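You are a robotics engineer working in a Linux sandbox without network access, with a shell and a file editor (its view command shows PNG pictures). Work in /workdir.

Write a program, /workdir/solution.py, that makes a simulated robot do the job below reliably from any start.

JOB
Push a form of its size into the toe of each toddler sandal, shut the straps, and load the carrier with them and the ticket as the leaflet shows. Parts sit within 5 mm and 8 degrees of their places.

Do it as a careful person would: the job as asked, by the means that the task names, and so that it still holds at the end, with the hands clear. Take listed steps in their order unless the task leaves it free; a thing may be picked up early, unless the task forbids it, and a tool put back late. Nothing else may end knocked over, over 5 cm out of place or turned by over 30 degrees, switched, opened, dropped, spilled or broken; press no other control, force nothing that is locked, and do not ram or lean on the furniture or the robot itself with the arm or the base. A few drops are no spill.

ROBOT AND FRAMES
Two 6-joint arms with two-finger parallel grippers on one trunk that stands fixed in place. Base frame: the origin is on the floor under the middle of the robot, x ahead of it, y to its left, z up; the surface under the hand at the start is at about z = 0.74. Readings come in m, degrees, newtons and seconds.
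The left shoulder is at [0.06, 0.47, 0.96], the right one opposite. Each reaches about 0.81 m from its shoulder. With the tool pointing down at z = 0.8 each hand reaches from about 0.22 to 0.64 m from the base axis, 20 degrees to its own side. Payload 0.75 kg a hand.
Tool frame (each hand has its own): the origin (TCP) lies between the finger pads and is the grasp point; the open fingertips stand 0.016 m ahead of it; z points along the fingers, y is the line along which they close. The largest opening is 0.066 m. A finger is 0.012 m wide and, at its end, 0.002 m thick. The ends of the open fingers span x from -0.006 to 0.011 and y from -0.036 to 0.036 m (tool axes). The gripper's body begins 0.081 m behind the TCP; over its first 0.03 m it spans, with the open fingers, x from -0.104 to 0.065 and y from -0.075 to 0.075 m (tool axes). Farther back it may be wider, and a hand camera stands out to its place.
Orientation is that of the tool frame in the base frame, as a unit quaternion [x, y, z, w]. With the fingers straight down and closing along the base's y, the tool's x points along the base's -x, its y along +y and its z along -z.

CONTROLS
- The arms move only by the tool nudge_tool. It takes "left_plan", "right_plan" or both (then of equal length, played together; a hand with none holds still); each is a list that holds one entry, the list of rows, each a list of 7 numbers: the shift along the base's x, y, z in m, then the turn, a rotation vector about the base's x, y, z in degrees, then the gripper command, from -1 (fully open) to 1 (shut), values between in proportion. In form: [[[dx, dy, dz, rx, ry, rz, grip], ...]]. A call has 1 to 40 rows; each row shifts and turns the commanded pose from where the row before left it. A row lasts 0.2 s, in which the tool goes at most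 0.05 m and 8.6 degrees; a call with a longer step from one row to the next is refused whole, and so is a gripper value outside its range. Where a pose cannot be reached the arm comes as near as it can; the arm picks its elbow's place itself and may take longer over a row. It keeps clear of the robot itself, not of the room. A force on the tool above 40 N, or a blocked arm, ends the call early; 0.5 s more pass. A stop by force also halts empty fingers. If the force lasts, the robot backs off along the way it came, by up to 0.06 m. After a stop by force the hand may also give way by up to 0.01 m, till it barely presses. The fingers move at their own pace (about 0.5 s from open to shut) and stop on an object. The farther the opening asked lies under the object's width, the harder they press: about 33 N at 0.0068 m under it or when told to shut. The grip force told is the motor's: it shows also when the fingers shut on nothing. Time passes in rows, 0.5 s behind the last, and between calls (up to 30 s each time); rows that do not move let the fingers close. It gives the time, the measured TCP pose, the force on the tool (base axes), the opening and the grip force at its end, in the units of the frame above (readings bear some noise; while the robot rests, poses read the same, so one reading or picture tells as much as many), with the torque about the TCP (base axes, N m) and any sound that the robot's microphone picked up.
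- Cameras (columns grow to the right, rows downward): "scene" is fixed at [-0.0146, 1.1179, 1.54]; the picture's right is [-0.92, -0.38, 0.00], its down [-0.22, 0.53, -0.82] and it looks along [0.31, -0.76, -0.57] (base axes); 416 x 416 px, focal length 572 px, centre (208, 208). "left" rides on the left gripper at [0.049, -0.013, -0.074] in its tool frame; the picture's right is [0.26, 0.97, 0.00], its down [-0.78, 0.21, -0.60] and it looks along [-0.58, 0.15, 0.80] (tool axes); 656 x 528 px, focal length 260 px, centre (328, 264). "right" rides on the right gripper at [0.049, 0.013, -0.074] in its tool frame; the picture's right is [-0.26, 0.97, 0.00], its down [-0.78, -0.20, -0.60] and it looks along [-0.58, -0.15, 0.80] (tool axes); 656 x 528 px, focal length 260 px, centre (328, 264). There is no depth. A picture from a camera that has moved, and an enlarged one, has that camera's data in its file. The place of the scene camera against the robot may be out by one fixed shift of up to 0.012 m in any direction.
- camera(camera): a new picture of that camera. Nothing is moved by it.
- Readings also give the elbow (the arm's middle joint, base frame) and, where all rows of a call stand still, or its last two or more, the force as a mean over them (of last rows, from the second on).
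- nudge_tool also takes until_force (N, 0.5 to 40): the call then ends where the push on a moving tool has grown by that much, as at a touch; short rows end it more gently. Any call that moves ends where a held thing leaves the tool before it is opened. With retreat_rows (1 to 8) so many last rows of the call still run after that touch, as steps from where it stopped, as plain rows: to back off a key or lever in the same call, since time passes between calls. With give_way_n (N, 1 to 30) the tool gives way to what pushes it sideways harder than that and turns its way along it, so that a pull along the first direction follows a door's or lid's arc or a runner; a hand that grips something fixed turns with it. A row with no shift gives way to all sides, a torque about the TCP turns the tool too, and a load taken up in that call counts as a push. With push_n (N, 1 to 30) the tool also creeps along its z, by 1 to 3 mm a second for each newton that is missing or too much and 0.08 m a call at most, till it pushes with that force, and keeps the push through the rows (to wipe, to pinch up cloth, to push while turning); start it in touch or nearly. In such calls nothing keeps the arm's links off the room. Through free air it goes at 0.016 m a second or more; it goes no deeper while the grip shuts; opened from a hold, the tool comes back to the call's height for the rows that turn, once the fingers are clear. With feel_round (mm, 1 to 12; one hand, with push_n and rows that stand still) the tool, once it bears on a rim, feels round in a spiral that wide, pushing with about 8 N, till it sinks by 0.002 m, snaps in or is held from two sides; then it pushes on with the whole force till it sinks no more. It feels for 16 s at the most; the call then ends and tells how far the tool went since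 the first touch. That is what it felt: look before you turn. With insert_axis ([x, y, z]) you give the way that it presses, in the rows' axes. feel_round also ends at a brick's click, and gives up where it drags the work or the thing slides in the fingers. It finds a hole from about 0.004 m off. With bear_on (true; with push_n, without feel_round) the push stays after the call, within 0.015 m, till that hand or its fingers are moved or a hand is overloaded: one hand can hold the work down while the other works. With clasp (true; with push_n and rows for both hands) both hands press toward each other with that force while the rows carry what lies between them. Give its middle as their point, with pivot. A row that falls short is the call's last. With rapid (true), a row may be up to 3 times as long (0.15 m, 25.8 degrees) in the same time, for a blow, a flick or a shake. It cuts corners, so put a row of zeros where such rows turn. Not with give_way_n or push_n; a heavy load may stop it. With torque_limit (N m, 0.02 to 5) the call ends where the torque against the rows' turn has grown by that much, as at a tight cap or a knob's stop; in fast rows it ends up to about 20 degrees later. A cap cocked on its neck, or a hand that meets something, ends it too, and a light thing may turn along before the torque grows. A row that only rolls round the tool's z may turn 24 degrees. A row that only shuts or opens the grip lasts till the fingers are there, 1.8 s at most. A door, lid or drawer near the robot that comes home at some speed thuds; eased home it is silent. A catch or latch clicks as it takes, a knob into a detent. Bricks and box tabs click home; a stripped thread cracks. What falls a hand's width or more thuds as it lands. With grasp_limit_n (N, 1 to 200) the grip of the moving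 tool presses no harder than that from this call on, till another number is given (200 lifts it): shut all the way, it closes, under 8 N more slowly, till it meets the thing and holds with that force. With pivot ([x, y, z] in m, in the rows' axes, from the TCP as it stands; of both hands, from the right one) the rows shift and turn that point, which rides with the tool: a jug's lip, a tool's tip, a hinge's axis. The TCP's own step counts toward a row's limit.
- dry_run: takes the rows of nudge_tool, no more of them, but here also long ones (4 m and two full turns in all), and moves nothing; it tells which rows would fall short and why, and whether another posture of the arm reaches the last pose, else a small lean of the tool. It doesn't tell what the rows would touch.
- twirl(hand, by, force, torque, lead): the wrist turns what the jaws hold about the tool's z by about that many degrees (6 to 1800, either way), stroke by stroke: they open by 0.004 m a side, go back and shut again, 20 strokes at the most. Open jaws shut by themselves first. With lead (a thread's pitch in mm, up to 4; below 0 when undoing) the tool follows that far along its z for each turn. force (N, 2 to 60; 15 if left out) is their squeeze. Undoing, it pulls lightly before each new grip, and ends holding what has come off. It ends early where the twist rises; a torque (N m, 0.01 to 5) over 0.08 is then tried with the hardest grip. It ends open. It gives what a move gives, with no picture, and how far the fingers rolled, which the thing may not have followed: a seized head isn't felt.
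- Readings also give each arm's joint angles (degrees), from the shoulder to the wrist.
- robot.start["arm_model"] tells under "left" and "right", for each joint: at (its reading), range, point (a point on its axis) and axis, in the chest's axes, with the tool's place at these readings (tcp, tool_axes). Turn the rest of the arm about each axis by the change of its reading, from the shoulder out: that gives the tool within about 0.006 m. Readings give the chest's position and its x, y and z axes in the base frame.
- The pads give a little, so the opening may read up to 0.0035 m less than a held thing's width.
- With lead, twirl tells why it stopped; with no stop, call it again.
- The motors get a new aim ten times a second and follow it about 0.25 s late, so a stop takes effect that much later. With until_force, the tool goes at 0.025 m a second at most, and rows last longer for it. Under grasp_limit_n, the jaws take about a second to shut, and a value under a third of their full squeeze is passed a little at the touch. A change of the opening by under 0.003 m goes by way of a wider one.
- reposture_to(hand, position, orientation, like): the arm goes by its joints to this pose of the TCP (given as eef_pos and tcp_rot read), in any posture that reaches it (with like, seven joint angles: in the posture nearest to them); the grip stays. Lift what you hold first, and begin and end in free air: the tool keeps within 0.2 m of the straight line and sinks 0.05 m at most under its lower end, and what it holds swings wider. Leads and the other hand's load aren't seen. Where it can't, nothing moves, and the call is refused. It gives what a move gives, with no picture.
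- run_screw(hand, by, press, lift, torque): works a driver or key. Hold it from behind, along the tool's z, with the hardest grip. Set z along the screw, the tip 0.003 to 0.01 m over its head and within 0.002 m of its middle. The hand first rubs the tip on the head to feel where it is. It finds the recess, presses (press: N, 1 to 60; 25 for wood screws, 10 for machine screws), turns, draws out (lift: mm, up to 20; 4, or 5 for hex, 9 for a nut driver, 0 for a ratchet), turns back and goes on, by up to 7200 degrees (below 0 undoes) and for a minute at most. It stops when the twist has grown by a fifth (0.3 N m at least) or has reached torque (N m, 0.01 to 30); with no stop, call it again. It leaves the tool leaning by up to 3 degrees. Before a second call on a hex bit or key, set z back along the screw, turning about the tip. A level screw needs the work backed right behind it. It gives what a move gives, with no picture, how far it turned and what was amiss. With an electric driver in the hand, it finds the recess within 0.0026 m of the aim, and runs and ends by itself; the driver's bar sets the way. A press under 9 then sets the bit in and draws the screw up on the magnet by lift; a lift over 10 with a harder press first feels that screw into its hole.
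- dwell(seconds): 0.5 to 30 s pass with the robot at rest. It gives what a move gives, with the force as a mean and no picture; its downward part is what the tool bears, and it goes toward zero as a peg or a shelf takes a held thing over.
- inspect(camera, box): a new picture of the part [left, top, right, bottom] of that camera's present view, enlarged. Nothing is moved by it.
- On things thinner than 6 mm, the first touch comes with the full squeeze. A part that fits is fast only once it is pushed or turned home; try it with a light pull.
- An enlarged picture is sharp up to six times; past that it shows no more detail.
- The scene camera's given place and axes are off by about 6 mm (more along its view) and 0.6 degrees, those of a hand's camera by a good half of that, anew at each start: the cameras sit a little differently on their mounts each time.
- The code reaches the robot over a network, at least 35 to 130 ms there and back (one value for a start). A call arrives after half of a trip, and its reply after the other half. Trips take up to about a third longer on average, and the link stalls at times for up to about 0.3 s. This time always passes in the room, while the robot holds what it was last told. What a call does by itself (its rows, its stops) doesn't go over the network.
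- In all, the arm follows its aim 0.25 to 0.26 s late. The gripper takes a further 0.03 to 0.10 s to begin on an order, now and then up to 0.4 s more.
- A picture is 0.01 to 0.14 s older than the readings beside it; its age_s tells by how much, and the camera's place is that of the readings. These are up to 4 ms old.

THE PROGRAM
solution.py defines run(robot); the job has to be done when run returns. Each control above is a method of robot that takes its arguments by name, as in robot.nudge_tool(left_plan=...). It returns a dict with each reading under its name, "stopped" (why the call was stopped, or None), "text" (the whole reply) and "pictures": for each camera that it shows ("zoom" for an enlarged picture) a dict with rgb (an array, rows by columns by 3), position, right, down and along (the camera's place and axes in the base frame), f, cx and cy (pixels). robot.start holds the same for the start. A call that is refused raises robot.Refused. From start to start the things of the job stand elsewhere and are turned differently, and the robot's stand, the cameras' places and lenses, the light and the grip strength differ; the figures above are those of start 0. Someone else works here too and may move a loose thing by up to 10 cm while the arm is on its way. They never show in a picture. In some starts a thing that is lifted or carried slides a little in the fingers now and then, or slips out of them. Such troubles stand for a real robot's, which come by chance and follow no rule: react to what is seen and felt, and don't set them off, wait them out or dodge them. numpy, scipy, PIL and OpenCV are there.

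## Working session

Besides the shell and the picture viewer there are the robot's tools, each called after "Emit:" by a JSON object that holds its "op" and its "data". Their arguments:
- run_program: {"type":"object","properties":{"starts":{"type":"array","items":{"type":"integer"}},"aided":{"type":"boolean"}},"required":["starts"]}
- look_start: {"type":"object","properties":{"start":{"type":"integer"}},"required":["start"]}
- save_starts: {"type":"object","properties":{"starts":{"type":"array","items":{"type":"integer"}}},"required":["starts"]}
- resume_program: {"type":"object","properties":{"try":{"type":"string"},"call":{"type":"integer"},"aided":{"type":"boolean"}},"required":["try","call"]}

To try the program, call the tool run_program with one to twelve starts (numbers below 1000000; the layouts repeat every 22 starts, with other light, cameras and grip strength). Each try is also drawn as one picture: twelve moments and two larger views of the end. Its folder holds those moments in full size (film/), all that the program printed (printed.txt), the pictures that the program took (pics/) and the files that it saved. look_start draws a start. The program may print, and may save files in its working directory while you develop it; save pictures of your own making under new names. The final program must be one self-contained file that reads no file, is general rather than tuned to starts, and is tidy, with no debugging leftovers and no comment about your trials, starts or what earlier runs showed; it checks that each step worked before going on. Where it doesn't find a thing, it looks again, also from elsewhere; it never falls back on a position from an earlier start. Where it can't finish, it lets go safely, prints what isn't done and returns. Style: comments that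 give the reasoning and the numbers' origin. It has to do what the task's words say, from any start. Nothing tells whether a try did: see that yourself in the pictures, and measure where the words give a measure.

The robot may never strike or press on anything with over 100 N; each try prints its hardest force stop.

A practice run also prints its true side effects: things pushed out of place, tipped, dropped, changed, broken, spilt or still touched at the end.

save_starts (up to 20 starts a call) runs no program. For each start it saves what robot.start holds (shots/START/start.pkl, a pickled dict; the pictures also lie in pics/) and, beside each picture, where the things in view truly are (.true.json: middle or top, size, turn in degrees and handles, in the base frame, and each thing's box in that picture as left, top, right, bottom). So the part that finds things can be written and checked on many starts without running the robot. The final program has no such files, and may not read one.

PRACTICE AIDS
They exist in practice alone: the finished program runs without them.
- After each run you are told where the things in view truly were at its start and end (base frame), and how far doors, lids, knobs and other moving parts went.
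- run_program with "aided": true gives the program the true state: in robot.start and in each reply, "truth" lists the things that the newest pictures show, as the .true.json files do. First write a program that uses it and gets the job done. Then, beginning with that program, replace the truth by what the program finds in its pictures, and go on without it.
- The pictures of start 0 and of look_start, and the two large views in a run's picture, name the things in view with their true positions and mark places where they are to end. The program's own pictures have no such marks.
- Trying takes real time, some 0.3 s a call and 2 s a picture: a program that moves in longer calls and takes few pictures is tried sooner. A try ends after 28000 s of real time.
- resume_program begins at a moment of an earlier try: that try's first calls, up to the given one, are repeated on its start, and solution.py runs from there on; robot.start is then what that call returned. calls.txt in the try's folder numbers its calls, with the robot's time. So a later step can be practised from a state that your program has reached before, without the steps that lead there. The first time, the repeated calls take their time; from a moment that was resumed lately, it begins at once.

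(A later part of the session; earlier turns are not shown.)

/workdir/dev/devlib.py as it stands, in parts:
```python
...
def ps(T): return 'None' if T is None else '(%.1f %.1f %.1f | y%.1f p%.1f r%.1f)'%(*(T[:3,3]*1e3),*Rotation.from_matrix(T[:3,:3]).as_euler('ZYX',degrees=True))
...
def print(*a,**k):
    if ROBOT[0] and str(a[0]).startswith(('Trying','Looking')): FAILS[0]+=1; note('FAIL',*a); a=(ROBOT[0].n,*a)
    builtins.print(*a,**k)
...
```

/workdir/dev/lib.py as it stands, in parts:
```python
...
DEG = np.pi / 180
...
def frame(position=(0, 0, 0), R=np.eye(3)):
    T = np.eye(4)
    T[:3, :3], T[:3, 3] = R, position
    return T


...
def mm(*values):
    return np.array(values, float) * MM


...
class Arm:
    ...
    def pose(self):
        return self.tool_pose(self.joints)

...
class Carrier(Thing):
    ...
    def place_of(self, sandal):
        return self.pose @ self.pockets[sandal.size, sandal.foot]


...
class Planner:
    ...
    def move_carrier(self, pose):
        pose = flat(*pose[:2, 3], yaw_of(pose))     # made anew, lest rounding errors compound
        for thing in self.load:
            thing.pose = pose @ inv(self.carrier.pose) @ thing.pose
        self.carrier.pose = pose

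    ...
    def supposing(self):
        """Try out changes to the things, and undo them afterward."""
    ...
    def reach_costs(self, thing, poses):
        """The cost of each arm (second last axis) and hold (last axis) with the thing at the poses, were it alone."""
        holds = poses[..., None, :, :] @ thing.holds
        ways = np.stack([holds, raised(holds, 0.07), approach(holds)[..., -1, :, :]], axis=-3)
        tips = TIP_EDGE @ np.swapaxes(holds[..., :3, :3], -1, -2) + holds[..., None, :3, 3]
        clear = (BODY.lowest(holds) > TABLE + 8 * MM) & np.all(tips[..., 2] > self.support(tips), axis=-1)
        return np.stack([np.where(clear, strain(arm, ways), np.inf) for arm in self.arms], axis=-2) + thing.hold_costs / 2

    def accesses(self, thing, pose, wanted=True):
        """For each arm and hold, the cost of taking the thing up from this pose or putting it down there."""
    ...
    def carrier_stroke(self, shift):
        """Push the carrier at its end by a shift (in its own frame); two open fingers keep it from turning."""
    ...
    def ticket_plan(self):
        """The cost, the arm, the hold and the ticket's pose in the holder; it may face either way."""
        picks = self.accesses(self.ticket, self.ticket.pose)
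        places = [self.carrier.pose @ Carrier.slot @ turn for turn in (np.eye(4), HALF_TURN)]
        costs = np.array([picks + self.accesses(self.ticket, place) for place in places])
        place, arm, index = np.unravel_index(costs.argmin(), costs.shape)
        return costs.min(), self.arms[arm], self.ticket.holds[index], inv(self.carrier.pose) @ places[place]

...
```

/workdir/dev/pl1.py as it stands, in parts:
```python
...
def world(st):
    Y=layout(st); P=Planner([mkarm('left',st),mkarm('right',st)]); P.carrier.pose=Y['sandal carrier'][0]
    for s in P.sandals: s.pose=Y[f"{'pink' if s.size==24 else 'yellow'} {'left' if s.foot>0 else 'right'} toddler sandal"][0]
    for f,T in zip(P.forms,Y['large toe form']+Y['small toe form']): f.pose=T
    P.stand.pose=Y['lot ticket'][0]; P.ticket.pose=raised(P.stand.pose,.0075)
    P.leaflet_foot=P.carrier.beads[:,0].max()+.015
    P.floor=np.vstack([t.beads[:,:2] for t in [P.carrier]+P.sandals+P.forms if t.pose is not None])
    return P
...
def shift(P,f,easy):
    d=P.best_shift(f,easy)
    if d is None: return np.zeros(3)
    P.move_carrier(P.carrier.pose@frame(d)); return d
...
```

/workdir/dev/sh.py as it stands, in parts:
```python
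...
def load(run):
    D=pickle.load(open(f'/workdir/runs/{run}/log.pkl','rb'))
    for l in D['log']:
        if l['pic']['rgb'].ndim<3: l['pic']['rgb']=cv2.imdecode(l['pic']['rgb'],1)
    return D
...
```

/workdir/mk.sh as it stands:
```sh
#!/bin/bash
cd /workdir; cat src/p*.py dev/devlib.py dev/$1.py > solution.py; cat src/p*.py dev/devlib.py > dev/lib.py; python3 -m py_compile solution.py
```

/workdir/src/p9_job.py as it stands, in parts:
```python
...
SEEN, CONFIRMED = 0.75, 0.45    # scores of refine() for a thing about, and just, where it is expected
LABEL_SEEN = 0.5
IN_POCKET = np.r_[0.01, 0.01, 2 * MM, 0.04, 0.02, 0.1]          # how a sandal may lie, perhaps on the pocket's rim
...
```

```bash
cd /workdir && cat src/p6_things.py; cat dev/devlib.py dev/pl1.py
```

```text
# ---------------------------------------------------------------- room to move

# The hand behind the fingers (mm, tool axes), measured in pictures of one hand taken by the other:
# rail, camera, camera bracket, motor, wrist. Each is grown by 4 mm, since it swings more than the tips do.
HAND_BODY = [box((x0 - 4, x1 + 4), (-y - 4, y + 4), (4 - near, -4 - far)) * MM for x0, x1, y, near, far in [
    (-30, 22, 75, 68, 90), (22, 66, 25, 62, 100), (-120, -42, 25, 92, 145), (-42, 28, 32, 90, 200), (-45, 45, 45, 160, 245)]]
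TIP_EDGE = mm((-4, 0, 16), (8, 0, 16))


class Solid:
    """A union of convex parts, kept as their face planes."""

    def __init__(self, parts=()):
        self.corners, self.faces = np.vstack([np.zeros((0, 3)), *parts]), []
        for part in parts:
            planes = ConvexHull(part).equations
            alike = np.triu(planes[:, :3] @ planes[:, :3].T > 0.997, 1).any(axis=0)
            self.faces.append(planes[~alike].astype(np.float32))

    def joined(self, other, pose):
        both = Solid()
        both.corners = np.vstack([self.corners, apply(pose, other.corners)])
        both.faces = self.faces + [(planes @ inv(pose)).astype(np.float32) for planes in other.faces]
        return both

    def lowest(self, poses):
        poses = np.asarray(poses)
        return (poses[..., 2, :3] @ self.corners.T).min(axis=-1) + poses[..., 2, 3]

    def room(self, poses, beads, enough=0.03):
        """At each pose, the distance to the nearest of the beads (x, y, z, radius), up to `enough`."""
        shape, poses = np.shape(poses)[:-2], np.reshape(poses, (-1, 4, 4))
        room = np.full(len(poses), enough)
        low, high = self.corners.min(axis=0) - enough, self.corners.max(axis=0) + enough
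        for first in range(0, len(poses), 50):
            some = poses[first:first + 50]
            local = ((beads[:, :3] - some[:, None, :3, 3]) @ some[:, :3, :3]).astype(np.float32)
            which, bead = np.nonzero(np.all((local > low) & (local < high), axis=-1))
            points = np.vstack([local[which, bead].T, np.ones(len(bead), np.float32)])
            distances = np.min([(planes @ points).max(axis=0) for planes in self.faces], axis=0)
            np.minimum.at(room, first + which, distances - beads[bead, 3])
        return room.reshape(shape)


@functools.lru_cache(None)
def hand_solid(opening_mm):
    fingers = finger_parts(opening_mm * MM)
    return Solid([piece for finger in fingers for piece in (finger[:8], finger[4:])] + HAND_BODY)


def hand(opening):
    return hand_solid(round(opening / MM))


BODY = Solid(HAND_BODY)


def beads(line, radius, step):
    """Balls (x, y, z, radius) strung along a polyline."""
    points = resample(np.asarray(line, float), step, closed=False)
    return np.c_[points, np.full(len(points), radius)]


def ring(half_x, half_y, z):
    return [(x * half_x, y * half_y, z) for x, y in [(1, 1), (-1, 1), (-1, -1), (1, -1), (1, 1)]]


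def tips_at(point, R):
    """The tool's pose with the lower corner of the fingertips' edge at the point; near upright, its middle."""
    share = np.clip(0.5 - 3 * R[2, 0], 0, 1)
    return frame(point - R @ (TIP_EDGE[0] + share * (TIP_EDGE[1] - TIP_EDGE[0])), R)


def leaning(lean, turned):
    """The tips swung toward +x by `lean`, with the hand's camera facing +x or, if `turned`, -x."""
    return pointing(np.pi, -lean) if turned else pointing(0, lean)


def awkwardness(lean, turned):
    """A hand is best tilted some 20 degrees with its camera underneath: the long bracket is then out of the way."""
    return abs((-lean if turned else lean) - 20 * DEG) / (40 * DEG)


# ---------------------------------------------------------------- things

class Thing:
    """Something on the table: its outline, beads that fill it for clearances, and the holds it offers.

    A hold is a tool pose in the thing's frame. `colours` tests for the thing and for its background.
    `pale` and `deep` are points that look whitish and that do not; they tell its two ends apart.
    """
    name, pose, parts, own_beads, colours, pale, deep = "", None, (), None, None, None, None
    holds, hold_costs = None, None
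    play = np.r_[3 * MM, 1 * MM, 3 * MM, 0.06, 0.15, 0.1]       # how it may shift and turn between the pads (tool axes)
    rest = 0.0      # the height of its origin above what it stands on
    stances = [np.eye(4)]       # the ways in which it may stand
    haul_cost = 1   # of carrying it a metre to a stop
    reaches = 9, 6, 4, 2        # how far (mm) its edges are sought in the rounds of a fit

    def offer(self, holds):
        """Of these (hold, cost), keep those in which the hand's body is well off the table."""
        self.holds, self.hold_costs = map(np.array, zip(*(entry for entry in holds if BODY.lowest(entry[0]) > 8 * MM)))

    @property
    def beads(self):
        return np.c_[apply(self.pose, self.own_beads[:, :3]), self.own_beads[:, 3]]

    @property
    def outlines(self):
        """Sets of convex parts whose silhouettes show, each with the tests for the colours inside and outside."""
        return [(self.parts, self.colours)]

    @property
    def bulk(self):
        return self.parts

    @property
    def placed(self):
        return [apply(self.pose, part) for part in self.bulk]

    @property
    def middle(self):
        corners = np.vstack(self.parts)
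        return (corners.min(axis=0) + corners.max(axis=0)) / 2

    @property
    def radius(self):
        return np.linalg.norm(np.vstack(self.bulk) - self.middle, axis=1).max()

    def solid(self):
        return Solid(self.bulk)

    def squeeze(self, hold):
        return self.grip_force

    def colours_in(self, views, points):
        return np.vstack([view.colours_at(apply(self.pose, points)) for view in views])

    def evidence(self, views):
        """What speaks for this pose besides the silhouette."""
        if self.pale is None:
            return 0
        pale, deep = (self.colours_in(views, points).min(axis=1) for points in (self.pale, self.deep))
        return 0.4 * (pale.mean() - deep.mean()) if len(pale) and len(deep) else 0

    def at(self, pose):
        moved = copy.copy(self)
        moved.pose = pose
        return moved


WALL_PINCHES = [(2.62, 15), (1.7, 33)]     # places along COLLAR, and the angle at which the wall lies between the pads


class Sandal(Thing):
    approach_opening, grip_force, held_opening = 0.026, 200, (0.002, 0.009)
    play = np.r_[2 * MM, 1 * MM, 2 * MM, 0.02, 0.04, 0.06]

    def __init__(self, size, foot, pose=None):
        self.size, self.foot, self.pose, self.scale = size, foot, pose, SCALE[size]
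        self.name = f"sandal {size} {'L' if foot > 0 else 'R'}"
        self.parts, self.strap = sandal_parts(size, foot), STRAP_OPEN
        # On the carrier, the open strap of a right sandal leans on the left one.
        self.strap_rest, self.strap_stop = (STRAP_OPEN, 125 * DEG) if foot > 0 else (92 * DEG, 96 * DEG)
        self.form = None                            # the form in it, with its pose in the sandal's frame
        self.stuffed = self.latched = False         # whether its form is known to be home, and its strap to have caught
        self.colours = SANDAL_COLOUR[size], is_ground
        collar = COLLAR(np.linspace(-3, 3, 25))
        seam = at_height(collar * (1.113, 0.98, 1) + (4.1, 0, 0), 16.6)
        arch = rounded(0, 180, 25, 3.65, 2.2)
        lines = [beads(collar, 3, 4), beads([collar[0], seam[0]], 3, 3), beads([collar[-1], seam[-1]], 3, 3),
                 beads((2 * collar + seam) / 3, 1.5, 7), beads((collar + 2 * seam) / 3, 1.5, 7),
                 beads([(-80, 0, 36), (-92, 0, 43)], 6, 5),                                     # pull tab
                 *[beads([(0, y, 19), (18, y, 19)], 2.5, 4) for y in (-35, 35)],                # hinge and catch
                 beads(np.c_[np.full(25, VAMP_EDGE + 1), arch * (34, 37.5) + (0, 13.6)], 1.7, 3)]
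        self.pale = collar * self.scale * MM
        self.deep = np.vstack([box((-40, -20, 0), (-12, 12), [FOOTBED]), box((62, 68), (-12, 0, 12), [32])]) * self.scale * MM
        sole, toe = self.parts[:2]
        self.piping = [(self.pale[k:k + 3, None] + 3 * self.scale * MM * BALL).reshape(-1, 3) for k in range(0, 24, 2)]
        self.piping += strips(toe.reshape(-1, 13, 3), 2)
        self.body_beads = np.vstack([np.vstack(lines) * self.scale * MM,
                                     np.c_[np.vstack([sole[30:90], toe[:-13:2]]), np.zeros(132)]])
        # One finger inside the heel wall and one outside, 16 mm down from its edge: a thin wall between
        # flat pads can take the full squeeze, and neither strap nor toe is covered.
        # The pads' middle is 2 mm toward the camera. With the camera behind the heel, it sees more of the sandal.
        holds = []
        for (place, heading), side, lean, turned in itertools.product(WALL_PINCHES, (1, -1), np.arange(-50, 51, 10) * DEG, (0, 1)):
            pinched = frame(COLLAR(-side * place) * self.scale * MM - mm(0, 0, 8), rot(2, side * heading * DEG) @ leaning(lean, turned))
            holds.append((pinched @ frame(mm(-2, 0, -7)), awkwardness(lean, turned) + 1.5 * (place < 2) + 2 * turned))
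        self.offer(holds)

    @property
    def own_beads(self):
        line = strap_points(self.size, self.foot, self.strap, np.vstack([STRAP_LINE, STRAP_TAB]))
        return np.vstack([self.body_beads] + [beads(line + mm(x * self.scale, 0, 0), 1.5 * MM, 4 * MM) for x in (-9.5, 0, 9.5)])

    @property
    def form_home(self):
        """The pose of a form whose nose has met the end of the toe, measured in close-ups."""
        return self.pose @ frame(mm(40, 0, FOOTBED) * self.scale)

    @property
    def outlines(self):
        """The yellow pair's cream piping hardly shows against the table, but well against the inside."""
        return super().outlines + [(self.piping, (is_pale, is_deep))] * (self.size == 21)

    @property
    def bulk(self):
        return self.parts + strap_parts(self.size, self.foot, self.strap)

    def strap_angle(self, views):
        """How far the strap is open, to about 6 degrees. In red light it is bright, but for a stripe along its outside."""
        line = resample(STRAP_LINE[2:], 3, closed=False)

        def score(angle):
            middle = strap_points(self.size, self.foot, angle, line)
            outward = np.cross(np.gradient(middle, axis=0), (self.foot, 0, 0))
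            total = 0
            for view in views:
                outside = np.sum((apply(inv(self.pose), view.pose[:3, 3]) - middle) * outward, axis=1) > 0
                across = np.array([(-8.5, 8.5, -13.5, 0 if facing else 13.5) for facing in outside]) * self.scale * MM
                pixels = view.project(apply(self.pose, middle[:, None] + across[..., None] * (1, 0, 0)))
                seen = lookup(view.fingers, pixels.reshape(-1, 2)).reshape(-1, 4).max(axis=1) == 0
                total += np.nansum(sample(view.image, pixels)[seen, :, 0].clip(0.4, 0.8) @ (1, 1, -1, -1))
            return total

        return max(np.arange(0, self.strap_stop + DEG, 2 * DEG), key=score)


class Form(Thing):
    colours, haul_cost = (is_black, is_not_black), 12

    def __init__(self, size, pose=None):
        self.size, self.pose, self.scale, self.name = size, pose, SCALE[size], f"form {size}"
        shell = form_shell(size)
        self.parts, self.width = strips(shell, 2), 0.0516 * self.scale
        self.solid = Solid([shell.reshape(-1, 3)])
        self.rim = resample(np.r_[shell[:, 0], shell[::-1, -1]], 2 * MM, closed=False)
        self.approach_opening = self.width + 0.013
        self.held_opening = 0.7 * self.width, self.width + 0.002
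        self.pale = box((-34, -31, -28), (-3, 0, 3), [33]) * self.scale * MM        # the size label
        self.deep = box((22, 26, 30), (-4, 0, 4), [14]) * self.scale * MM
        self.own_beads = np.vstack([np.c_[self.solid.corners, np.zeros(len(self.solid.corners))], beads(shell[-1], 0, 2.5 * MM)])
        # Across the widest place. On the table the tips end just above the rim, on walls that slope by 27 degrees;
        # friction alone keeps the form in, and only if the hand leans so that the pads' corners bite.
        # Propped up, it lets them reach past the rim, which is a firm hold.
        leans = [(2, lean, max(30 - abs(lean), 0) / 8) for lean in range(-45, 46, 5) if abs(lean) >= 15]
        leans += [(-4.5, lean, 0) for lean in range(-45, 21, 5)]
        self.offer((tips_at(mm(-4 * self.scale, 0, z), leaning(lean * DEG, turned)), awkwardness(lean * DEG, turned) + doubt)
                   for z, lean, doubt in leans for turned in (0, 1) if awkwardness(lean * DEG, turned) < 1.05)

    @property
    def outlines(self):
        return [(self.parts, (is_glossy_black, is_not_black))] + Label(self.size).outlines

    def allow_for_falls(self):
        """It stands on its rim, but after a fall it may also rest on its open rear or on its back."""
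        turns = [frame(R=rot(1, -angle * DEG)) for angle in (0, 64, 195)]
        self.stances = [raised(turn, -self.solid.lowest(turn)) for turn in turns]

    @staticmethod
    def is_firm(hold):
        return apply(hold, TIP_EDGE)[:, 2].min() < 0

    def squeeze(self, hold):
        """On the sloping walls, a hard squeeze would shoot the form out of the fingers."""
        return 15 if self.is_firm(hold) else 8


class Label(Thing):
    """The size label on a form's lip, in the form's frame. It is all that shows well of a form in the toe."""
    name, colours, reaches = "label", (is_pale, is_glossy_black), (2, 1, 0.7)

    def __init__(self, size):
        self.parts = [FORM_LABEL * SCALE[size] * MM]


class Ticket(Thing):
    """The origin is at the middle of the lower edge, x square to the card. Both faces are printed alike."""
    name, approach_opening, grip_force, held_opening = "ticket", FULL_OPENING, 12, (0.038, 0.056)
    parts, rest = [box((-1, 1), (-27, 27), (0, 75)) * MM], 0.0075      # in its stand
    own_beads = np.vstack([beads([(0, -26, z), (0, 26, z)], 1, 6) for z in np.linspace(1, 74, 12)]) * MM

    def __init__(self, pose=None):
        self.pose, self.colours = pose, (is_orange, is_not_orange)
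        # By the side edges: only so can the hand lie back toward its shoulder, which the far stand needs.
        # Where it has to come at a skew, it reaches as far past the middle as the farther edge lies.
        self.offer((frame(mm(0, 0, z), pointing((face + skew) * DEG, lean * DEG)) @ frame(mm(0, 0, max(27 * np.sin(abs(skew) * DEG) - 3, 0))),
                    (skew / 10) ** 2 + abs(lean - 40) / 40 + (z - 62) / 10)
                   for face in (0, 180) for skew in range(-30, 31, 5) for lean in range(10, 71, 5) for z in (62, 69))

    def evidence(self, views):
        """Blue shows round its foot: the stand, or the carrier."""
        colours = self.colours_in(views, box((-20, 20), (-35, 35), [0]) * MM)
        return 0.5 * is_plate(colours).mean() - 0.1 if len(colours) else 0
< truncated lines 299-361 >
...urs) & patch.seen).astype(np.float32) for test in first.colours] for patch in patches]
    found = []
    for thing in guesses:
        scores, shown, parts = 0, 0, thing.placed
        for patch, (own, ground) in zip(patches, maps):
            inside = covered(patch, parts)[border:-border, border:-border].astype(np.float32)
            around = cv2.dilate(inside, np.ones((11, 11), np.uint8)) - inside
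            inside, around = inside / max(inside.sum(), 1), around / max(around.sum(), 1)
            scores += cv2.matchTemplate(own - ground / 2, inside, cv2.TM_CCORR) - cv2.matchTemplate(own, around, cv2.TM_CCORR)
            shown += np.sum(inside * patch.seen[border:-border, border:-border])
        _, score, _, at = cv2.minMaxLoc(scores / max(shown, 0.4))
        thing = thing.at(shifted(thing.pose, np.r_[np.subtract(at, border) * cell, 0]))
        found.append((score + thing.evidence(views), thing))
    return sorted(found, key=lambda entry: -entry[0])


def shown(view, thing):
    """The share of the thing that is in the picture and not behind the fingers."""
    return np.mean(lookup(view.fingers, view.project(thing.beads[:, :3])) == 0)


def blobs(view, thing):
    """Where on the table there are patches of the thing's colour that are about as large as it."""
    mask = (thing.colours[0](cv2.GaussianBlur(view.image, (0, 0), 1)) & (view.fingers == 0)).astype(np.uint8)
    _, _, stats, centres = cv2.connectedComponentsWithStats(cv2.morphologyEx(mask, cv2.MORPH_CLOSE, np.ones((5, 5), np.uint8)))
    radius = thing.radius
    for area, place in zip(stats[1:, cv2.CC_STAT_AREA], view.on_plane(centres[1:], TABLE + thing.rest + thing.middle[2])):
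        span = radius * view.focal / apply(inv(view.pose), place)[2]
        around = view.colours_at(at_height(place[:2] + (radius + 0.02) * rounded(0, 345, 24, 2), TABLE))
        # Only within the arms' reach, and not on the floor or on the robot's own platform.
        if (0.15 < area / span ** 2 < 5 and 0.2 < place[0] < 0.85 and abs(place[1]) < 0.7
                and np.sum(is_table(around) | is_plate(around)) > len(around) / 4):
            yield place[:2]


def refine(views, thing, freedom=ON_TABLE, about=None, hiding=()):
    """Fit the thing to the views, and score the fit by area and edges: (score, thing)."""
    pose, share, _ = fit_outline(views, thing, thing.reaches, freedom, about, hiding)
    return search(views, [thing.at(pose)], 0, hiding)[0][0] + share / 2, thing.at(pose)


def identify(views, kinds, pose, turns=24):
    """Which of the kinds stands with its middle near the pose's origin, and how: the best few (score, thing)."""
    guesses = [thing.at(pose @ frame(R=rot(2, 2 * np.pi * k / turns)) @ shifted(stance, -apply(stance, thing.middle) * (1, 1, 0)))
               for thing in kinds for stance in thing.stances for k in range(turns)]
    distinct = []
    for score, thing in search(views, guesses, 0.03):
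        if score > 0.3 and all(thing.name != other.name or gap(thing.pose, other.pose)[1] > 40 * DEG for other in distinct):
            distinct.append(thing)
    return [refine(views, thing) for thing in distinct[:2 + 2 * len(kinds[0].stances)]]


import pickle,os,time,traceback,sys
np.set_printoptions(precision=4,suppress=True,linewidth=160)
LOG=[]; LAGS=[]; OUT=[]; ROBOT=[None]
def ps(T): return 'None' if T is None else '(%.1f %.1f %.1f | y%.1f p%.1f r%.1f)'%(*(T[:3,3]*1e3),*Rotation.from_matrix(T[:3,:3]).as_euler('ZYX',degrees=True))
def pos(x,y,z): return np.array([x,y,z])*MM
def note(*a):
    if ROBOT[0]: OUT.append('%4d/%3d '%(ROBOT[0].n,len(LOG)-1)+' '.join(map(str,a)))
def callers(k,n=2,skip=('traced','<listcomp>','<genexpr>','look','look_round','vinit')):
    f=sys._getframe(k); out=[]
    while f and len(out)<n:
        if f.f_code.co_name not in skip: out.append(f.f_code.co_name)
        f=f.f_back
    return '<'.join(out)
_vinit=View.__init__
def vinit(self,arm,picture,wide):
    _vinit(self,arm,picture,wide)
    if getattr(arm.robot,'counting',0):
        pic=dict(picture); pic['rgb']=cv2.imencode('.png',picture['rgb'])[1]
        self.log=dict(tag=callers(2),n=arm.robot.n,arm=arm.name,pic=pic,joints=self.joints,opening=arm.opening,pose=self.pose,errors=arm.errors.copy(),mount=arm.mount,shoulder=arm.shoulder,truth=arm.robot.truth,wide=wide,white=np.median(arm.whites,axis=0)); LOG.append(self.log)
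View.__init__=vinit
_fit=fit_outline
def fit_outline(views,thing,reaches,freedom=ON_TABLE,about=None,hiding=()):
    pose=thing.pose; r=_fit(views,thing,reaches,freedom,about,hiding); c=callers(2)
    if ROBOT[0] and not c.startswith('identify') and 'refine' not in callers(2,1,()):
        note('   fit',c,thing.name,'d',ps(inv(pose)@r[0]),'share %.2f len %.2f'%r[1:])
        for v in views: v.log.setdefault('ov',[]).extend(apply(r[0],p) for p in thing.parts); v.log.setdefault('fits',[]).append((thing.name,pose,r,hiding,freedom,about,len(LOG)-1,c))
    return r
_refine=refine; _last=[]
def refine(views,thing,freedom=ON_TABLE,about=None,hiding=()):
    r=_refine(views,thing,freedom,about,hiding); _last.append((r[0],r[1].pose,hiding)); return r
_sight=Job.sight
def sight(self,thing,views,freedom=ON_TABLE):
    p0=thing.pose; _last.clear()
    try: return _sight(self,thing,views,freedom)
    finally:
        if ROBOT[0] and _last:
            sc,p,hiding=max(_last,key=lambda e:e[0]); c=callers(2,1); note('   sight',c,thing.name,'d',ps(inv(p0)@p),'score',*['%.2f'%e[0] for e in _last])
            for v in views: v.log.setdefault('ov',[]).extend(apply(p,q) for q in thing.parts); v.log.setdefault('fits',[]).append((thing.name,p0,(p,sc,0),hiding,freedom,None,len(LOG)-1,c))
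Job.sight=sight
def save(**kw):
    pickle.dump(dict(log=LOG,lags=LAGS,**kw),open('log.pkl','wb')); open('trace.txt','w').write('\n'.join(OUT)+'\n')
class Counting:
    counting=1
    def __init__(s,robot,n=0): s.__dict__.update(r=robot,n=n,start=robot.start,Refused=robot.Refused,truth=None); ROBOT[0]=s
    def __getattr__(s,k):
        if k.startswith('__'): raise AttributeError(k)
        f=getattr(s.r,k)
        def g(*a,**kw):
            s.n+=1; r=f(*a,**kw)
            if r.get('pictures'): s.truth=r.get('truth')
            for l in r['text'].split('\n'):
                if 'heard' in l: note('   SOUND',l[:80])
            if r.get('stopped'): note('   STOP',r['stopped'])
            return r
        return g
def brief(x):
    if isinstance(x,(Thing,Arm)): return x.name
    if isinstance(x,np.ndarray): return ps(x) if x.shape==(4,4) else str((x*1e3).round()) if x.size<4 else '..'
    if isinstance(x,(float,np.floating)): return '%.4f'%x
    if isinstance(x,(list,tuple)): return '[%s]'%','.join(map(brief,x)) if len(x)<5 else '..'
    return str(x)[:20]
def trace(cls,name,result=False):
    f=getattr(cls,name)
    def traced(self,*a,**kw):
        if not result: note(name,*map(brief,a))
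        r=f(self,*a,**kw)
        if result: note(' ',name,brief(a[0]) if a else '','->',brief(r))
        return r
    traced.__name__=name; setattr(cls,name,traced)
for _n in 'survey seat insert_form push_form shove straighten shut_strap load_ticket slot_in restore_carrier pick put_down push_carrier recover'.split(): trace(Job,_n)
_sf=Job.sight_form
def sight_form(self,s,form):
    try: return _sf(self,s,form)
    finally:
        if len(_last)>2:
            sc,p,hiding=max(_last[2:],key=lambda e:e[0]); T=[t for t in self.robot.truth or [] if 'toe form' in t['name'] and np.linalg.norm(np.subtract(t['centre'],s.pose[:3,3]))<.08]
            S=[t for t in self.robot.truth or [] if t['name'].endswith('toddler sandal') and np.linalg.norm(np.subtract(t['centre'],s.pose[:3,3]))<.05]
            tr=''
            if T and S: d=rot(2,-(S[0]['yaw']+90)*DEG)@np.subtract(T[0]['centre'],S[0]['centre'])*1e3; tr='true (%.1f %.1f %.1f) y%d tilt %d'%(d[0]-7*s.scale,d[1],d[2],(T[0]['yaw']-S[0]['yaw']+180)%360-180,T[0]['tilt'])
            note('   form',ps(inv(s.pose)@p),'score',*['%.2f'%e[0] for e in _last[2:]],tr)
            for l in LOG[-2:]: l.setdefault('ov',[]).extend(apply(p,q) for q in form.parts); l.setdefault('fits',[]).append((form.name,p,(p,sc,0),hiding,ON_TABLE,None,len(LOG)-1,'form'))
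Job.sight_form=sight_form
for _n in 'is_seated'.split(): trace(Job,_n,True)
_follow=Arm.follow
def follow(self,path,free=True,band=1.0):
    trim=0.; q0=self.joints.copy(); _follow(self,path,free,band); d=difference(self.pose,self.goal)
    LAGS.append(dict(n=self.robot.n,arm=self.name,tag=callers(3,2),q0=q0,path=np.array(path),q=self.joints.copy(),slack=self.slack.copy(),free=free,trim=trim,d=d,stick=self.stick.copy(),op=self.opening,grip=self.grip,lead=self.lead(self.wanted)+trim,command=self.command))
    if np.linalg.norm(d[:3])>.003 or not(free or np.any(trim)): note('   lag',callers(3,2),(d[:3]*1e3).round(1),(d[3:]/DEG).round(1),'op',self.opening)
Arm.follow=follow
_chk=Job.check_grip
def check_grip(self,arm): note('   grip',arm.opening); _chk(self,arm)
Job.check_grip=check_grip
_seated=Job.is_seated
def is_seated(self,s): note('   off',ps(inv(self.carrier.place_of(s))@s.pose)); return _seated(self,s)
Job.is_seated=is_seated
_sa=Sandal.strap_angle
def strap_angle(self,views):
    a=_sa(self,views)
    if ROBOT[0]: note('   strap %.0f'%(a/DEG),[t['now'] for t in ROBOT[0].truth or [] if 'strap' in t['name'] and ('left' in t['name'])==(self.foot>0) and ('pink' in t['name'])==(self.size==24)])
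    return a
Sandal.strap_angle=strap_angle
class _P(pickle.Pickler):
    def persistent_id(s,o):
        if isinstance(o,Counting): return 'robot'
        if (isinstance(o,type) or callable(o)) and globals().get(getattr(o,'__name__',None)) is o and getattr(o,'__module__',0)==Arm.__module__: return 'c:'+o.__name__
def checkpoint(robot,state,tag=''):
    for a in state[0].arms: a.reply={k:v for k,v in a.reply.items() if k!='pictures'}
    with open(f'ck{robot.n}.pkl','wb') as f: _P(f).dump((robot.start,state))
    note('CHECKPOINT',robot.n,tag)
def restore(robot,run,n):
    class U(pickle.Unpickler):
        def persistent_load(s,k): return robot if k=='robot' else globals()[k[2:]]
    robot.n=n; robot.start,state=U(open(f'/workdir/runs/{run}/ck{n}.pkl','rb')).load(); return state
def true_form(j,arm,s,tag):
    j.look(arm); tr=j.robot.truth or []
    T=sorted([t for t in tr if 'toe form' in t['name']],key=lambda t:np.linalg.norm(np.subtract(t['centre'],s.pose[:3,3])))
    S=[t for t in tr if t['name'].endswith('toddler sandal') and np.linalg.norm(np.subtract(t['centre'],s.pose[:3,3]))<.05]
    if T and S:
        d=rot(2,-(S[0]['yaw']+90)*DEG)@np.subtract(T[0]['centre'],S[0]['centre'])*1e3
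        note('   TRUE',tag,'(%.1f %.1f %.1f) y%d tilt %d'%(d[0]-7*s.scale,d[1],d[2],T[0]['yaw']-S[0]['yaw'],T[0]['tilt']),'tool',ps(inv(s.pose)@arm.pose),'op',arm.opening)
_attempt=Job.attempt; FAILS=[0]
def attempt(self,aim,*a):
    if FAILS[0]>5: raise RuntimeError('too many failures')
    checkpoint(self.robot,(self,0),aim); return _attempt(self,aim,*a)
Job.attempt=attempt
import builtins
def print(*a,**k):
    if ROBOT[0] and str(a[0]).startswith(('Trying','Looking')): FAILS[0]+=1; note('FAIL',*a); a=(ROBOT[0].n,*a)
    builtins.print(*a,**k)
_find=Job.find
def find(self,wanted,views):
    r=_find(self,wanted,views)
    if r or any(t.pose is None for t in wanted): note('   find',[(t.name,t.pose is not None) for t in wanted],'doubt',brief(r))
    return r
Job.find=find
_cr=Job.carrying_route
def carrying_route(self,arm,thing,hold,goal):
    t=time.process_time(); p=_cr(self,arm,thing,hold,goal)
    if p: h=thing.solid.lowest(np.array([arm.tool_pose(q) for q in p])@inv(hold))-TABLE; note('   carry',len(p),(h[::4]*1e3).round().astype(int),'cpu %.1f'%(time.process_time()-t))
    return p
Job.carrying_route=carrying_route
import sys; sys.path.insert(0,'/workdir/dev'); sys.path.insert(0,'/workdir')
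from lib import *
import json,glob,time
class Rb: pass
def mkarm(name,st=8):
    r=Rb(); r.start=pickle.load(open(f'/workdir/shots/{st%22}/start.pkl','rb')); return Arm(r,name)
def layout(st):
    th={}
    for f in glob.glob(f'/workdir/shots/{st}/pics/*.true.json'):
        for t in json.load(open(f))['things']: th[(t['name'],tuple(t['centre']))]=t
    out={}
    for (n,_),t in sorted(th.items()):
        if 'yaw' not in t: continue
        T=flat(t['centre'][0],t['centre'][1],(t['yaw']+90)*DEG)
        if 'toddler sandal' in n and 'strap' not in n: T=T@frame(pos(7*(1 if 'pink' in n else .895),0,0))
        out.setdefault(n,[]).append(T)
    return out
def world(st):
    Y=layout(st); P=Planner([mkarm('left',st),mkarm('right',st)]); P.carrier.pose=Y['sandal carrier'][0]
    for s in P.sandals: s.pose=Y[f"{'pink' if s.size==24 else 'yellow'} {'left' if s.foot>0 else 'right'} toddler sandal"][0]
    for f,T in zip(P.forms,Y['large toe form']+Y['small toe form']): f.pose=T
    P.stand.pose=Y['lot ticket'][0]; P.ticket.pose=raised(P.stand.pose,.0075)
    P.leaflet_foot=P.carrier.beads[:,0].max()+.015
    P.floor=np.vstack([t.beads[:,:2] for t in [P.carrier]+P.sandals+P.forms if t.pose is not None])
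    return P
def carry(P,th,goals):
    out=''
    for _ in range(3):
        c,arm,hold,stop=P.transfer(th,goals); out+=' %s%.1f'%(arm.name[0],c)+('L%d%s'%(round(np.arctan2(hold[0,2],-hold[2,2])/DEG),'t'*int(hold[0,0]>0)) if isinstance(th,Form) else '')
        if stop is None: return out
        out+='>(%.2f %.2f%s)'%(stop[0,3],stop[1,3],'p' if tilt_of(stop)>.1 else 'c'*int(stop[2,3]>.745)); th.pose=stop
    return out+'!!'
def shift(P,f,easy):
    d=P.best_shift(f,easy)
    if d is None: return np.zeros(3)
    P.move_carrier(P.carrier.pose@frame(d)); return d
if __name__=='__main__':
  for st in map(int,sys.argv[1:]):
    P=world(st); tot=0; t=time.time()
    for s in P.sandals:
        c0=P.seating_cost(s); d=shift(P,lambda:P.seating_cost(s)+min(P.stuffing_cost(s),15),6) if c0>3 else np.zeros(3); tot+=d; line='%2d %s %4.1f'%(st,s.name[7:],c0)
        if d.any(): line+=' SHIFT%s->%.1f'%((d[:2]*1e3).round(),P.seating_cost(s))
        line+=carry(P,s,P.accesses(s,P.carrier.place_of(s))); s.pose=P.carrier.place_of(s); P.load.append(s)
        c0=P.stuffing_cost(s); d=shift(P,lambda:P.stuffing_cost(s),6.5); tot+=d
        if d.any(): line+=' | %.1f SHIFT%s'%(c0,(d[:2]*1e3).round())
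        F=[f for f in P.forms if f.size==s.size and f not in P.load and f.pose is not None] or [Form(s.size,flat(.33,0,0))]; G=P.insertions(F[0],s)
        f=min(F,key=lambda f:P.transfer(f,G)[0]); line+=' | ins%.1f'%G.min()+carry(P,f,G)
        f.pose=s.pose@frame(mm(-9,0,FOOTBED*s.scale)); P.load.append(f); line+=' push%.1f'%P.form_stroke(s,f)[0]
        f.pose=s.form_home; line+=' strap%.1f'%P.strap_stroke(s)[0]; s.strap=0
        print(line,flush=True)
    c0=P.ticket_plan()[0]; d=shift(P,lambda:P.ticket_plan()[0],4); tot+=d
    print('%2d ticket %.1f shift %s -> %.1f; total %s back %.1f  %.0fs'%(st,c0,(d[:2]*1e3).round(),P.ticket_plan()[0],(tot[:2]*1e3).round(),P.carrier_stroke(-tot)[0] if abs(tot[1])>.001 else 0,time.time()-t),flush=True)
```

```bash
cd /workdir && sed -n 296,362p src/p6_things.py; sed -i 's/^LABEL_SEEN = 0.5$/LABEL_SEEN = 0.36           # of refine() for a label, which is small: 0.45 and up where there is one, under 0.3 elsewhere/' src/p9_job.py && ./mk.sh e12 && cd dev && export OMP_NUM_THREADS=1 && (timeout 500 python3 pl1.py 12 > ../tmp/pl12.txt 2>&1 & timeout 500 python3 pl1.py 5 > ../tmp/pl5.txt 2>&1; wait; cat ../tmp/pl12.txt ../tmp/pl5.txt)
```

```text
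        """Blue shows round its foot: the stand, or the carrier."""
        colours = self.colours_in(views, box((-20, 20), (-35, 35), [0]) * MM)
        return 0.5 * is_plate(colours).mean() - 0.1 if len(colours) else 0


class Stand(Thing):
    name = "ticket stand"
    colours = is_plate, is_table
    parts = [box((-25, 25), (-40, 40), (0, 8)) * MM, box((-9, 9), (-32, 32), (0, 24)) * MM]
    own_beads = np.vstack([beads(ring(25, 40, 8), 0, 7), beads(ring(9, 32, 24), 0, 7)]) * MM


SLOT_DEPTH = 0.016      # of the ticket's stand and of its holder


class Holder(Thing):
    """The white block on the carrier that takes the ticket; the origin is at the bottom of its slot."""
    name, colours, parts = "ticket holder", (is_grey, is_plate), [box((-9, 9), (-32, 32), (0, 16)) * MM]


class Carrier(Thing):
    name, colours = "carrier", (is_plate, is_table)
    # Where the sandals' origins and the ticket's lower edge belong, measured in calibrated close-ups.
    pockets = {(24, 1): frame(mm(-12, 157.5, 7)), (24, -1): frame(mm(-12, 45.5, 7)),
               (21, 1): frame(mm(-20.2, -58, 7)), (21, -1): frame(mm(-20.2, -158.5, 7))}
    slot = frame(mm(90.1, -108.1, 12))
    parts = [np.vstack([at_height(plate_outline()[0][::2], z) for z in (0, PLATE_TOP)]), apply(slot, Holder.parts[0])]
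    own_beads = np.vstack([beads(ring(108, 210, 12), 0, 7), beads(ring(9, 32, 16) + slot[:3, 3] / MM, 0, 5)]) * MM

    @property
    def holder_beads(self):
        return self.beads[self.own_beads[:, 2] > PLATE_TOP + MM]

    def place_of(self, sandal):
        return self.pose @ self.pockets[sandal.size, sandal.foot]


# ---------------------------------------------------------------- finding things

class Patch:
    """What a view shows round a point, redrawn as a map on the level plane through it."""

    def __init__(self, view, centre, cells, cell, hiding):
        self.eye, self.level, self.cell = view.pose[:3, 3], centre[2], cell
        self.size, self.corner = np.array([cells, cells]), centre[:2] - cells * cell / 2
        x, y = np.meshgrid(*(self.corner[:, None] + (np.arange(cells) + 0.5) * cell))
        pixels = view.project(np.dstack([x, y, np.full_like(x, self.level)]))
        self.seen = lookup(view.fingers, pixels.reshape(-1, 2)).reshape(cells, cells) + covered(self, hiding) == 0
        self.colours = np.nan_to_num(sample(view.image, pixels))

    def project(self, points):
        rays = points - self.eye
        return (self.eye[:2] + rays[:, :2] * (self.level - self.eye[2]) / np.minimum(rays[:, 2:], -0.01) - self.corner) / self.cell


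def search(views, guesses, slack, hiding=()):
    """Slide the silhouette of each guess (a thing at a pose; all about one place) over the views, by up to `slack`.

    Returns each guess's best (score, thing), the best first. A silhouette that is full of the thing's
    colour in all views, with none of it round about, scores 1.
    """
    first = guesses[0]
    cell, centre = first.radius / 30, apply(first.pose, first.middle)
    border = int(slack / cell) + 1
    patches = [Patch(view, centre, 90 + 2 * border, cell, hiding) for view in views]
    maps = [[(test(patch.colours) & patch.seen).astype(np.float32) for test in first.colours] for patch in patches]
    found = []
12 24 L  0.1 r4.1>(0.52 0.00c) l0.3 | ins4.2 l10.5L25>(0.44 0.17p) l4.8L20 push1.0 strap0.0
12 24 R  0.1 l0.4 | ins5.0 r12.8L25>(0.46 -0.03p) l6.4L15 push1.0 strap0.0
12 21 L  0.3 r4.8>(0.52 -0.05c) l1.0 | ins6.8 l14.4L25>(0.45 0.10p) l8.2L20 push4.3 strap0.8
12 21 R  0.4 l5.4>(0.39 -0.05) r0.9 | 20.0 SHIFT[  0. -50.] | ins7.0 r14.5L30 push2.2 strap0.6
12 ticket inf shift [0. 0.] -> inf; total [  0. -50.] back inf  70s
 5 24 L  0.1 r4.3>(0.52 -0.05c) l0.4 | ins4.3 r10.0L25>(0.46 -0.04p) l5.0L20 push1.1 strap0.4
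 5 24 R  0.2 l4.0>(0.62 0.35) l0.3 | 28.2 SHIFT[ 0. 50.] | ins15.0 l15.3L40 push1.2 strap0.3
 5 21 L  0.6 r5.2>(0.39 -0.08) l1.0 | ins15.4 l15.8L35 push8.4 strap0.7
 5 21 R  0.2 l4.1>(0.37 0.10) r0.5 | ins6.7 r14.5L30 push2.2 strap0.7
 5 ticket inf shift [  0. -50.] -> 1.9; total [0. 0.] back 0.0  59s
```

```bash
cd /workdir/dev && export OMP_NUM_THREADS=1 && cat > tk.py <<'E'
from pl1 import *
for st in map(int,sys.argv[1:]):
    P=world(st)
    for s in P.sandals: s.pose=P.carrier.place_of(s); s.strap=0; P.load.append(s)
    P.forms=[]
    t=P.ticket; picks=P.accesses(t,t.pose); rc=P.reach_costs(t,t.pose)
    def desc(i):
        h=t.holds[i]; z=h[:3,2]; y=h[:3,1]
        return 'lean%.0f skew%.0f z%.0f'%(np.arccos(-z[2])/DEG, np.arctan(y[0]/y[1])/DEG, h[2,3]*1e3)
    a,i=np.unravel_index(picks.argmin(),picks.shape)
    line='%2d ticket %s carrier %s pick %.1f %s %s (reach %.1f)'%(st,ps(t.pose)[:24],ps(P.carrier.pose)[:24],picks.min(),'lr'[a],desc(i),rc.min())
    c0=P.ticket_plan()[0]; d=shift(P,lambda:P.ticket_plan()[0],4); c,arm,hold,slot=P.ticket_plan()
    i=np.argmax(np.all(t.holds==hold,axis=(1,2)))
    print(line,'| %.1f %s -> %.1f %s'%(c0,(d[:2]*1e3).round(),c,desc(i)),flush=True)
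E
(python3 tk.py 0 1 2 3 4 5 6 7 8 9 10 > ../tmp/a.txt & python3 tk.py 11 12 13 14 15 16 17 18 19 20 21 > ../tmp/b.txt; wait; cat ../tmp/a.txt ../tmp/b.txt)
```

```text
 0 ticket (741.0 -185.0 747.5 | y3 carrier (554.0 85.0 740.0 | y0.0 pick 0.8 r lean55 skew0 z62 (reach 0.7) | inf [  0. -50.] -> 2.6 lean50 skew0 z69
 1 ticket (737.0 -292.0 747.5 | y5 carrier (585.0 23.0 740.0 | y3.0 pick 0.3 r lean45 skew0 z62 (reach 0.1) | 4.5 [  0. -25.] -> 2.1 lean45 skew-10 z61
 2 ticket (676.0 -394.0 747.5 | y2 carrier (542.0 -53.0 740.0 | y5. pick 0.3 r lean40 skew0 z62 (reach 0.1) | 0.5 [0. 0.] -> 0.5 lean40 skew0 z62
 3 ticket (667.0 -333.0 747.5 | y5 carrier (525.0 10.0 740.0 | y-17 pick 0.3 r lean35 skew0 z62 (reach 0.1) | 5.0 [ 0. 25.] -> 1.6 lean40 skew-5 z62
 4 ticket (782.0 -310.0 747.5 | y2 carrier (584.0 13.0 740.0 | y-8. pick 1.0 r lean60 skew0 z62 (reach 0.9) | 5.6 [  0. -25.] -> 2.9 lean50 skew5 z69
 5 ticket (575.0 -313.0 747.5 | y- carrier (584.0 20.0 740.0 | y-7. pick 0.2 r lean40 skew0 z62 (reach 0.0) | 1.9 [0. 0.] -> 1.9 lean45 skew-10 z61
 6 ticket (616.0 -460.0 747.5 | y3 carrier (531.0 -95.0 740.0 | y2. pick 0.2 r lean40 skew0 z62 (reach 0.0) | 0.4 [0. 0.] -> 0.4 lean40 skew0 z62
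 7 ticket (699.0 -248.0 747.5 | y- carrier (535.0 38.0 740.0 | y-6. pick 0.3 r lean40 skew0 z62 (reach 0.1) | 0.8 [0. 0.] -> 0.8 lean40 skew0 z62
 8 ticket (689.0 -251.0 747.5 | y- carrier (529.0 26.0 740.0 | y2.0 pick 0.8 r lean45 skew-5 z62 (reach 0.6) | 1.3 [0. 0.] -> 1.3 lean40 skew-5 z62
 9 ticket (744.0 -322.0 747.5 | y- carrier (556.0 -55.0 740.0 | y3. pick 1.2 r lean55 skew-10 z61 (reach 1.1) | 2.3 [0. 0.] -> 2.3 lean45 skew-10 z61
10 ticket (649.0 -228.0 747.5 | y- carrier (511.0 130.0 740.0 | y0. pick 0.2 r lean40 skew0 z62 (reach 0.0) | 9.9 [  0. -50.] -> 1.4 lean45 skew-5 z62
11 ticket (697.0 -396.0 747.5 | y2 carrier (555.0 -9.0 740.0 | y-5. pick 0.2 r lean40 skew0 z62 (reach 0.0) | 0.5 [0. 0.] -> 0.5 lean40 skew0 z62
12 ticket (727.0 -188.0 747.5 | y- carrier (564.0 116.0 740.0 | y7. pick 6.0 r lean60 skew-30 z64 (reach 6.0) | inf [0. 0.] -> inf lean10 skew30 z52
13 ticket (731.0 -297.0 747.5 | y3 carrier (520.0 17.0 740.0 | y2.0 pick 0.3 r lean45 skew0 z62 (reach 0.2) | 0.6 [0. 0.] -> 0.6 lean40 skew0 z62
14 ticket (740.0 -372.0 747.5 | y1 carrier (548.0 -50.0 740.0 | y4. pick 0.2 r lean40 skew0 z62 (reach 0.1) | 0.5 [0. 0.] -> 0.5 lean40 skew0 z62
15 ticket (674.0 -365.0 747.5 | y- carrier (511.0 -70.0 740.0 | y0. pick 0.2 r lean40 skew0 z62 (reach 0.0) | 0.4 [0. 0.] -> 0.4 lean40 skew0 z62
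16 ticket (731.0 -313.0 747.5 | y4 carrier (550.0 6.0 740.0 | y-3.0 pick 0.3 r lean40 skew0 z62 (reach 0.1) | 0.6 [0. 0.] -> 0.6 lean40 skew0 z62
17 ticket (699.0 -472.0 747.5 | y2 carrier (599.0 -161.0 740.0 | y0 pick 0.2 r lean40 skew0 z62 (reach 0.0) | 0.4 [0. 0.] -> 0.4 lean40 skew0 z62
18 ticket (669.0 -265.0 747.5 | y3 carrier (536.0 18.0 740.0 | y-4. pick 0.2 r lean40 skew0 z62 (reach 0.1) | 0.6 [0. 0.] -> 0.6 lean40 skew0 z62
19 ticket (738.0 -294.0 747.5 | y2 carrier (500.0 31.0 740.0 | y0.0 pick 0.3 r lean45 skew0 z62 (reach 0.1) | 0.6 [0. 0.] -> 0.6 lean40 skew0 z62
20 ticket (685.0 -209.0 747.5 | y- carrier (462.0 20.0 740.0 | y-17 pick 0.3 r lean45 skew0 z62 (reach 0.2) | 2.5 [0. 0.] -> 2.5 lean55 skew-10 z61
21 ticket (736.0 -228.0 747.5 | y5 carrier (523.0 42.0 740.0 | y-2. pick 0.5 r lean50 skew0 z62 (reach 0.3) | 1.2 [0. 0.] -> 1.2 lean45 skew0 z62
```

```bash
cd /workdir/dev && export OMP_NUM_THREADS=1 && cat > tk2.py <<'E'
from pl1 import *
P=world(12)
for s in P.sandals: s.pose=P.carrier.place_of(s); s.strap=0; P.load.append(s)
P.forms=[]
t=P.ticket; picks=P.accesses(t,t.pose); rc=P.reach_costs(t,t.pose)
print(ps(t.pose),ps(P.carrier.pose))
def desc(i):
    h=t.holds[i]; z=h[:3,2]; y=h[:3,1]
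    return 'lean%.0f skew%.0f z%.0f'%(np.arccos(-z[2])/DEG, np.arctan(y[0]/y[1])/DEG, h[2,3]*1e3)
for i in np.argsort(rc[1])[:8]: print(desc(i),rc[1,i],picks[1,i])
for L in 0,25,50,75,100,130:
  for sl in 0,-.25,-.5:
    sh=mm(sl,-1,0)*L
    c=P.carrier_stroke(sh)[0] if L else 0
    with P.supposing():
        P.move_carrier(P.carrier.pose@frame(sh))
        pl=P.carrier.pose@Carrier.slot
        r=P.reach_costs(t,pl); a=P.accesses(t,pl)
        i=a[1].argmin()
        print(L,sl,'stroke %.1f'%c,'plan %.1f'%P.ticket_plan()[0],'reach',r.min(axis=1).round(1),'acc',a.min(axis=1).round(1),desc(i),'reach+pick %.1f'%(r+picks).min())
E
python3 tk2.py; ls ../shots/12/pics
```

```text
(727.0 -188.0 747.5 | y-32.0 p0.0 r0.0) (564.0 116.0 740.0 | y7.0 p0.0 r0.0)
lean60 skew-30 z64 5.9779989098633015 5.995249432764863
lean65 skew-30 z65 6.019824297636151 6.035009019139705
lean45 skew-30 z55 inf inf
lean45 skew-30 z62 inf inf
lean50 skew-30 z55 inf inf
lean50 skew-30 z62 inf inf
lean55 skew-30 z56 inf inf
lean55 skew-30 z63 inf inf
0 0 stroke 0.0 plan inf reach [inf inf] acc [inf inf] lean10 skew30 z52 reach+pick inf
0 -0.25 stroke 0.0 plan inf reach [inf inf] acc [inf inf] lean10 skew30 z52 reach+pick inf
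0 -0.5 stroke 0.0 plan inf reach [inf inf] acc [inf inf] lean10 skew30 z52 reach+pick inf
25 0 stroke 0.1 plan inf reach [inf inf] acc [inf inf] lean10 skew30 z52 reach+pick inf
25 -0.25 stroke 0.1 plan inf reach [inf inf] acc [inf inf] lean10 skew30 z52 reach+pick inf
25 -0.5 stroke 0.2 plan inf reach [inf inf] acc [inf inf] lean10 skew30 z52 reach+pick inf
50 0 stroke 0.1 plan inf reach [inf inf] acc [inf inf] lean10 skew30 z52 reach+pick inf
50 -0.25 stroke 0.1 plan inf reach [inf  2.] acc [inf inf] lean10 skew30 z52 reach+pick inf
50 -0.5 stroke 0.2 plan inf reach [inf 1.2] acc [inf 2.4] lean50 skew-15 z66 reach+pick inf
75 0 stroke 0.1 plan inf reach [inf 1.6] acc [inf 5.3] lean55 skew-20 z65 reach+pick inf
75 -0.25 stroke 0.1 plan inf reach [inf 0.8] acc [inf 1.5] lean50 skew-10 z68 reach+pick inf
75 -0.5 stroke 0.2 plan inf reach [inf 0.5] acc [inf 0.8] lean45 skew-5 z62 reach+pick inf
100 0 stroke inf plan inf reach [inf 0.8] acc [inf 1.7] lean50 skew-10 z68 reach+pick inf
100 -0.25 stroke 0.2 plan inf reach [inf 0.4] acc [inf 0.7] lean45 skew-5 z62 reach+pick inf
100 -0.5 stroke 0.2 plan inf reach [inf 0.1] acc [inf 0.3] lean40 skew0 z62 reach+pick inf
130 0 stroke inf plan inf reach [inf 0.5] acc [inf 0.9] lean45 skew-5 z62 reach+pick inf
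130 -0.25 stroke inf plan inf reach [inf 0.1] acc [inf 0.3] lean40 skew0 z62 reach+pick inf
130 -0.5 stroke 0.2 plan inf reach [inf  0.] acc [inf 0.2] lean40 skew0 z62 reach+pick inf
000_left.json
000_left.png
000_left.true.json
000_right.json
000_right.png
000_right.true.json
000_scene.json
000_scene.png
000_scene.true.json
```

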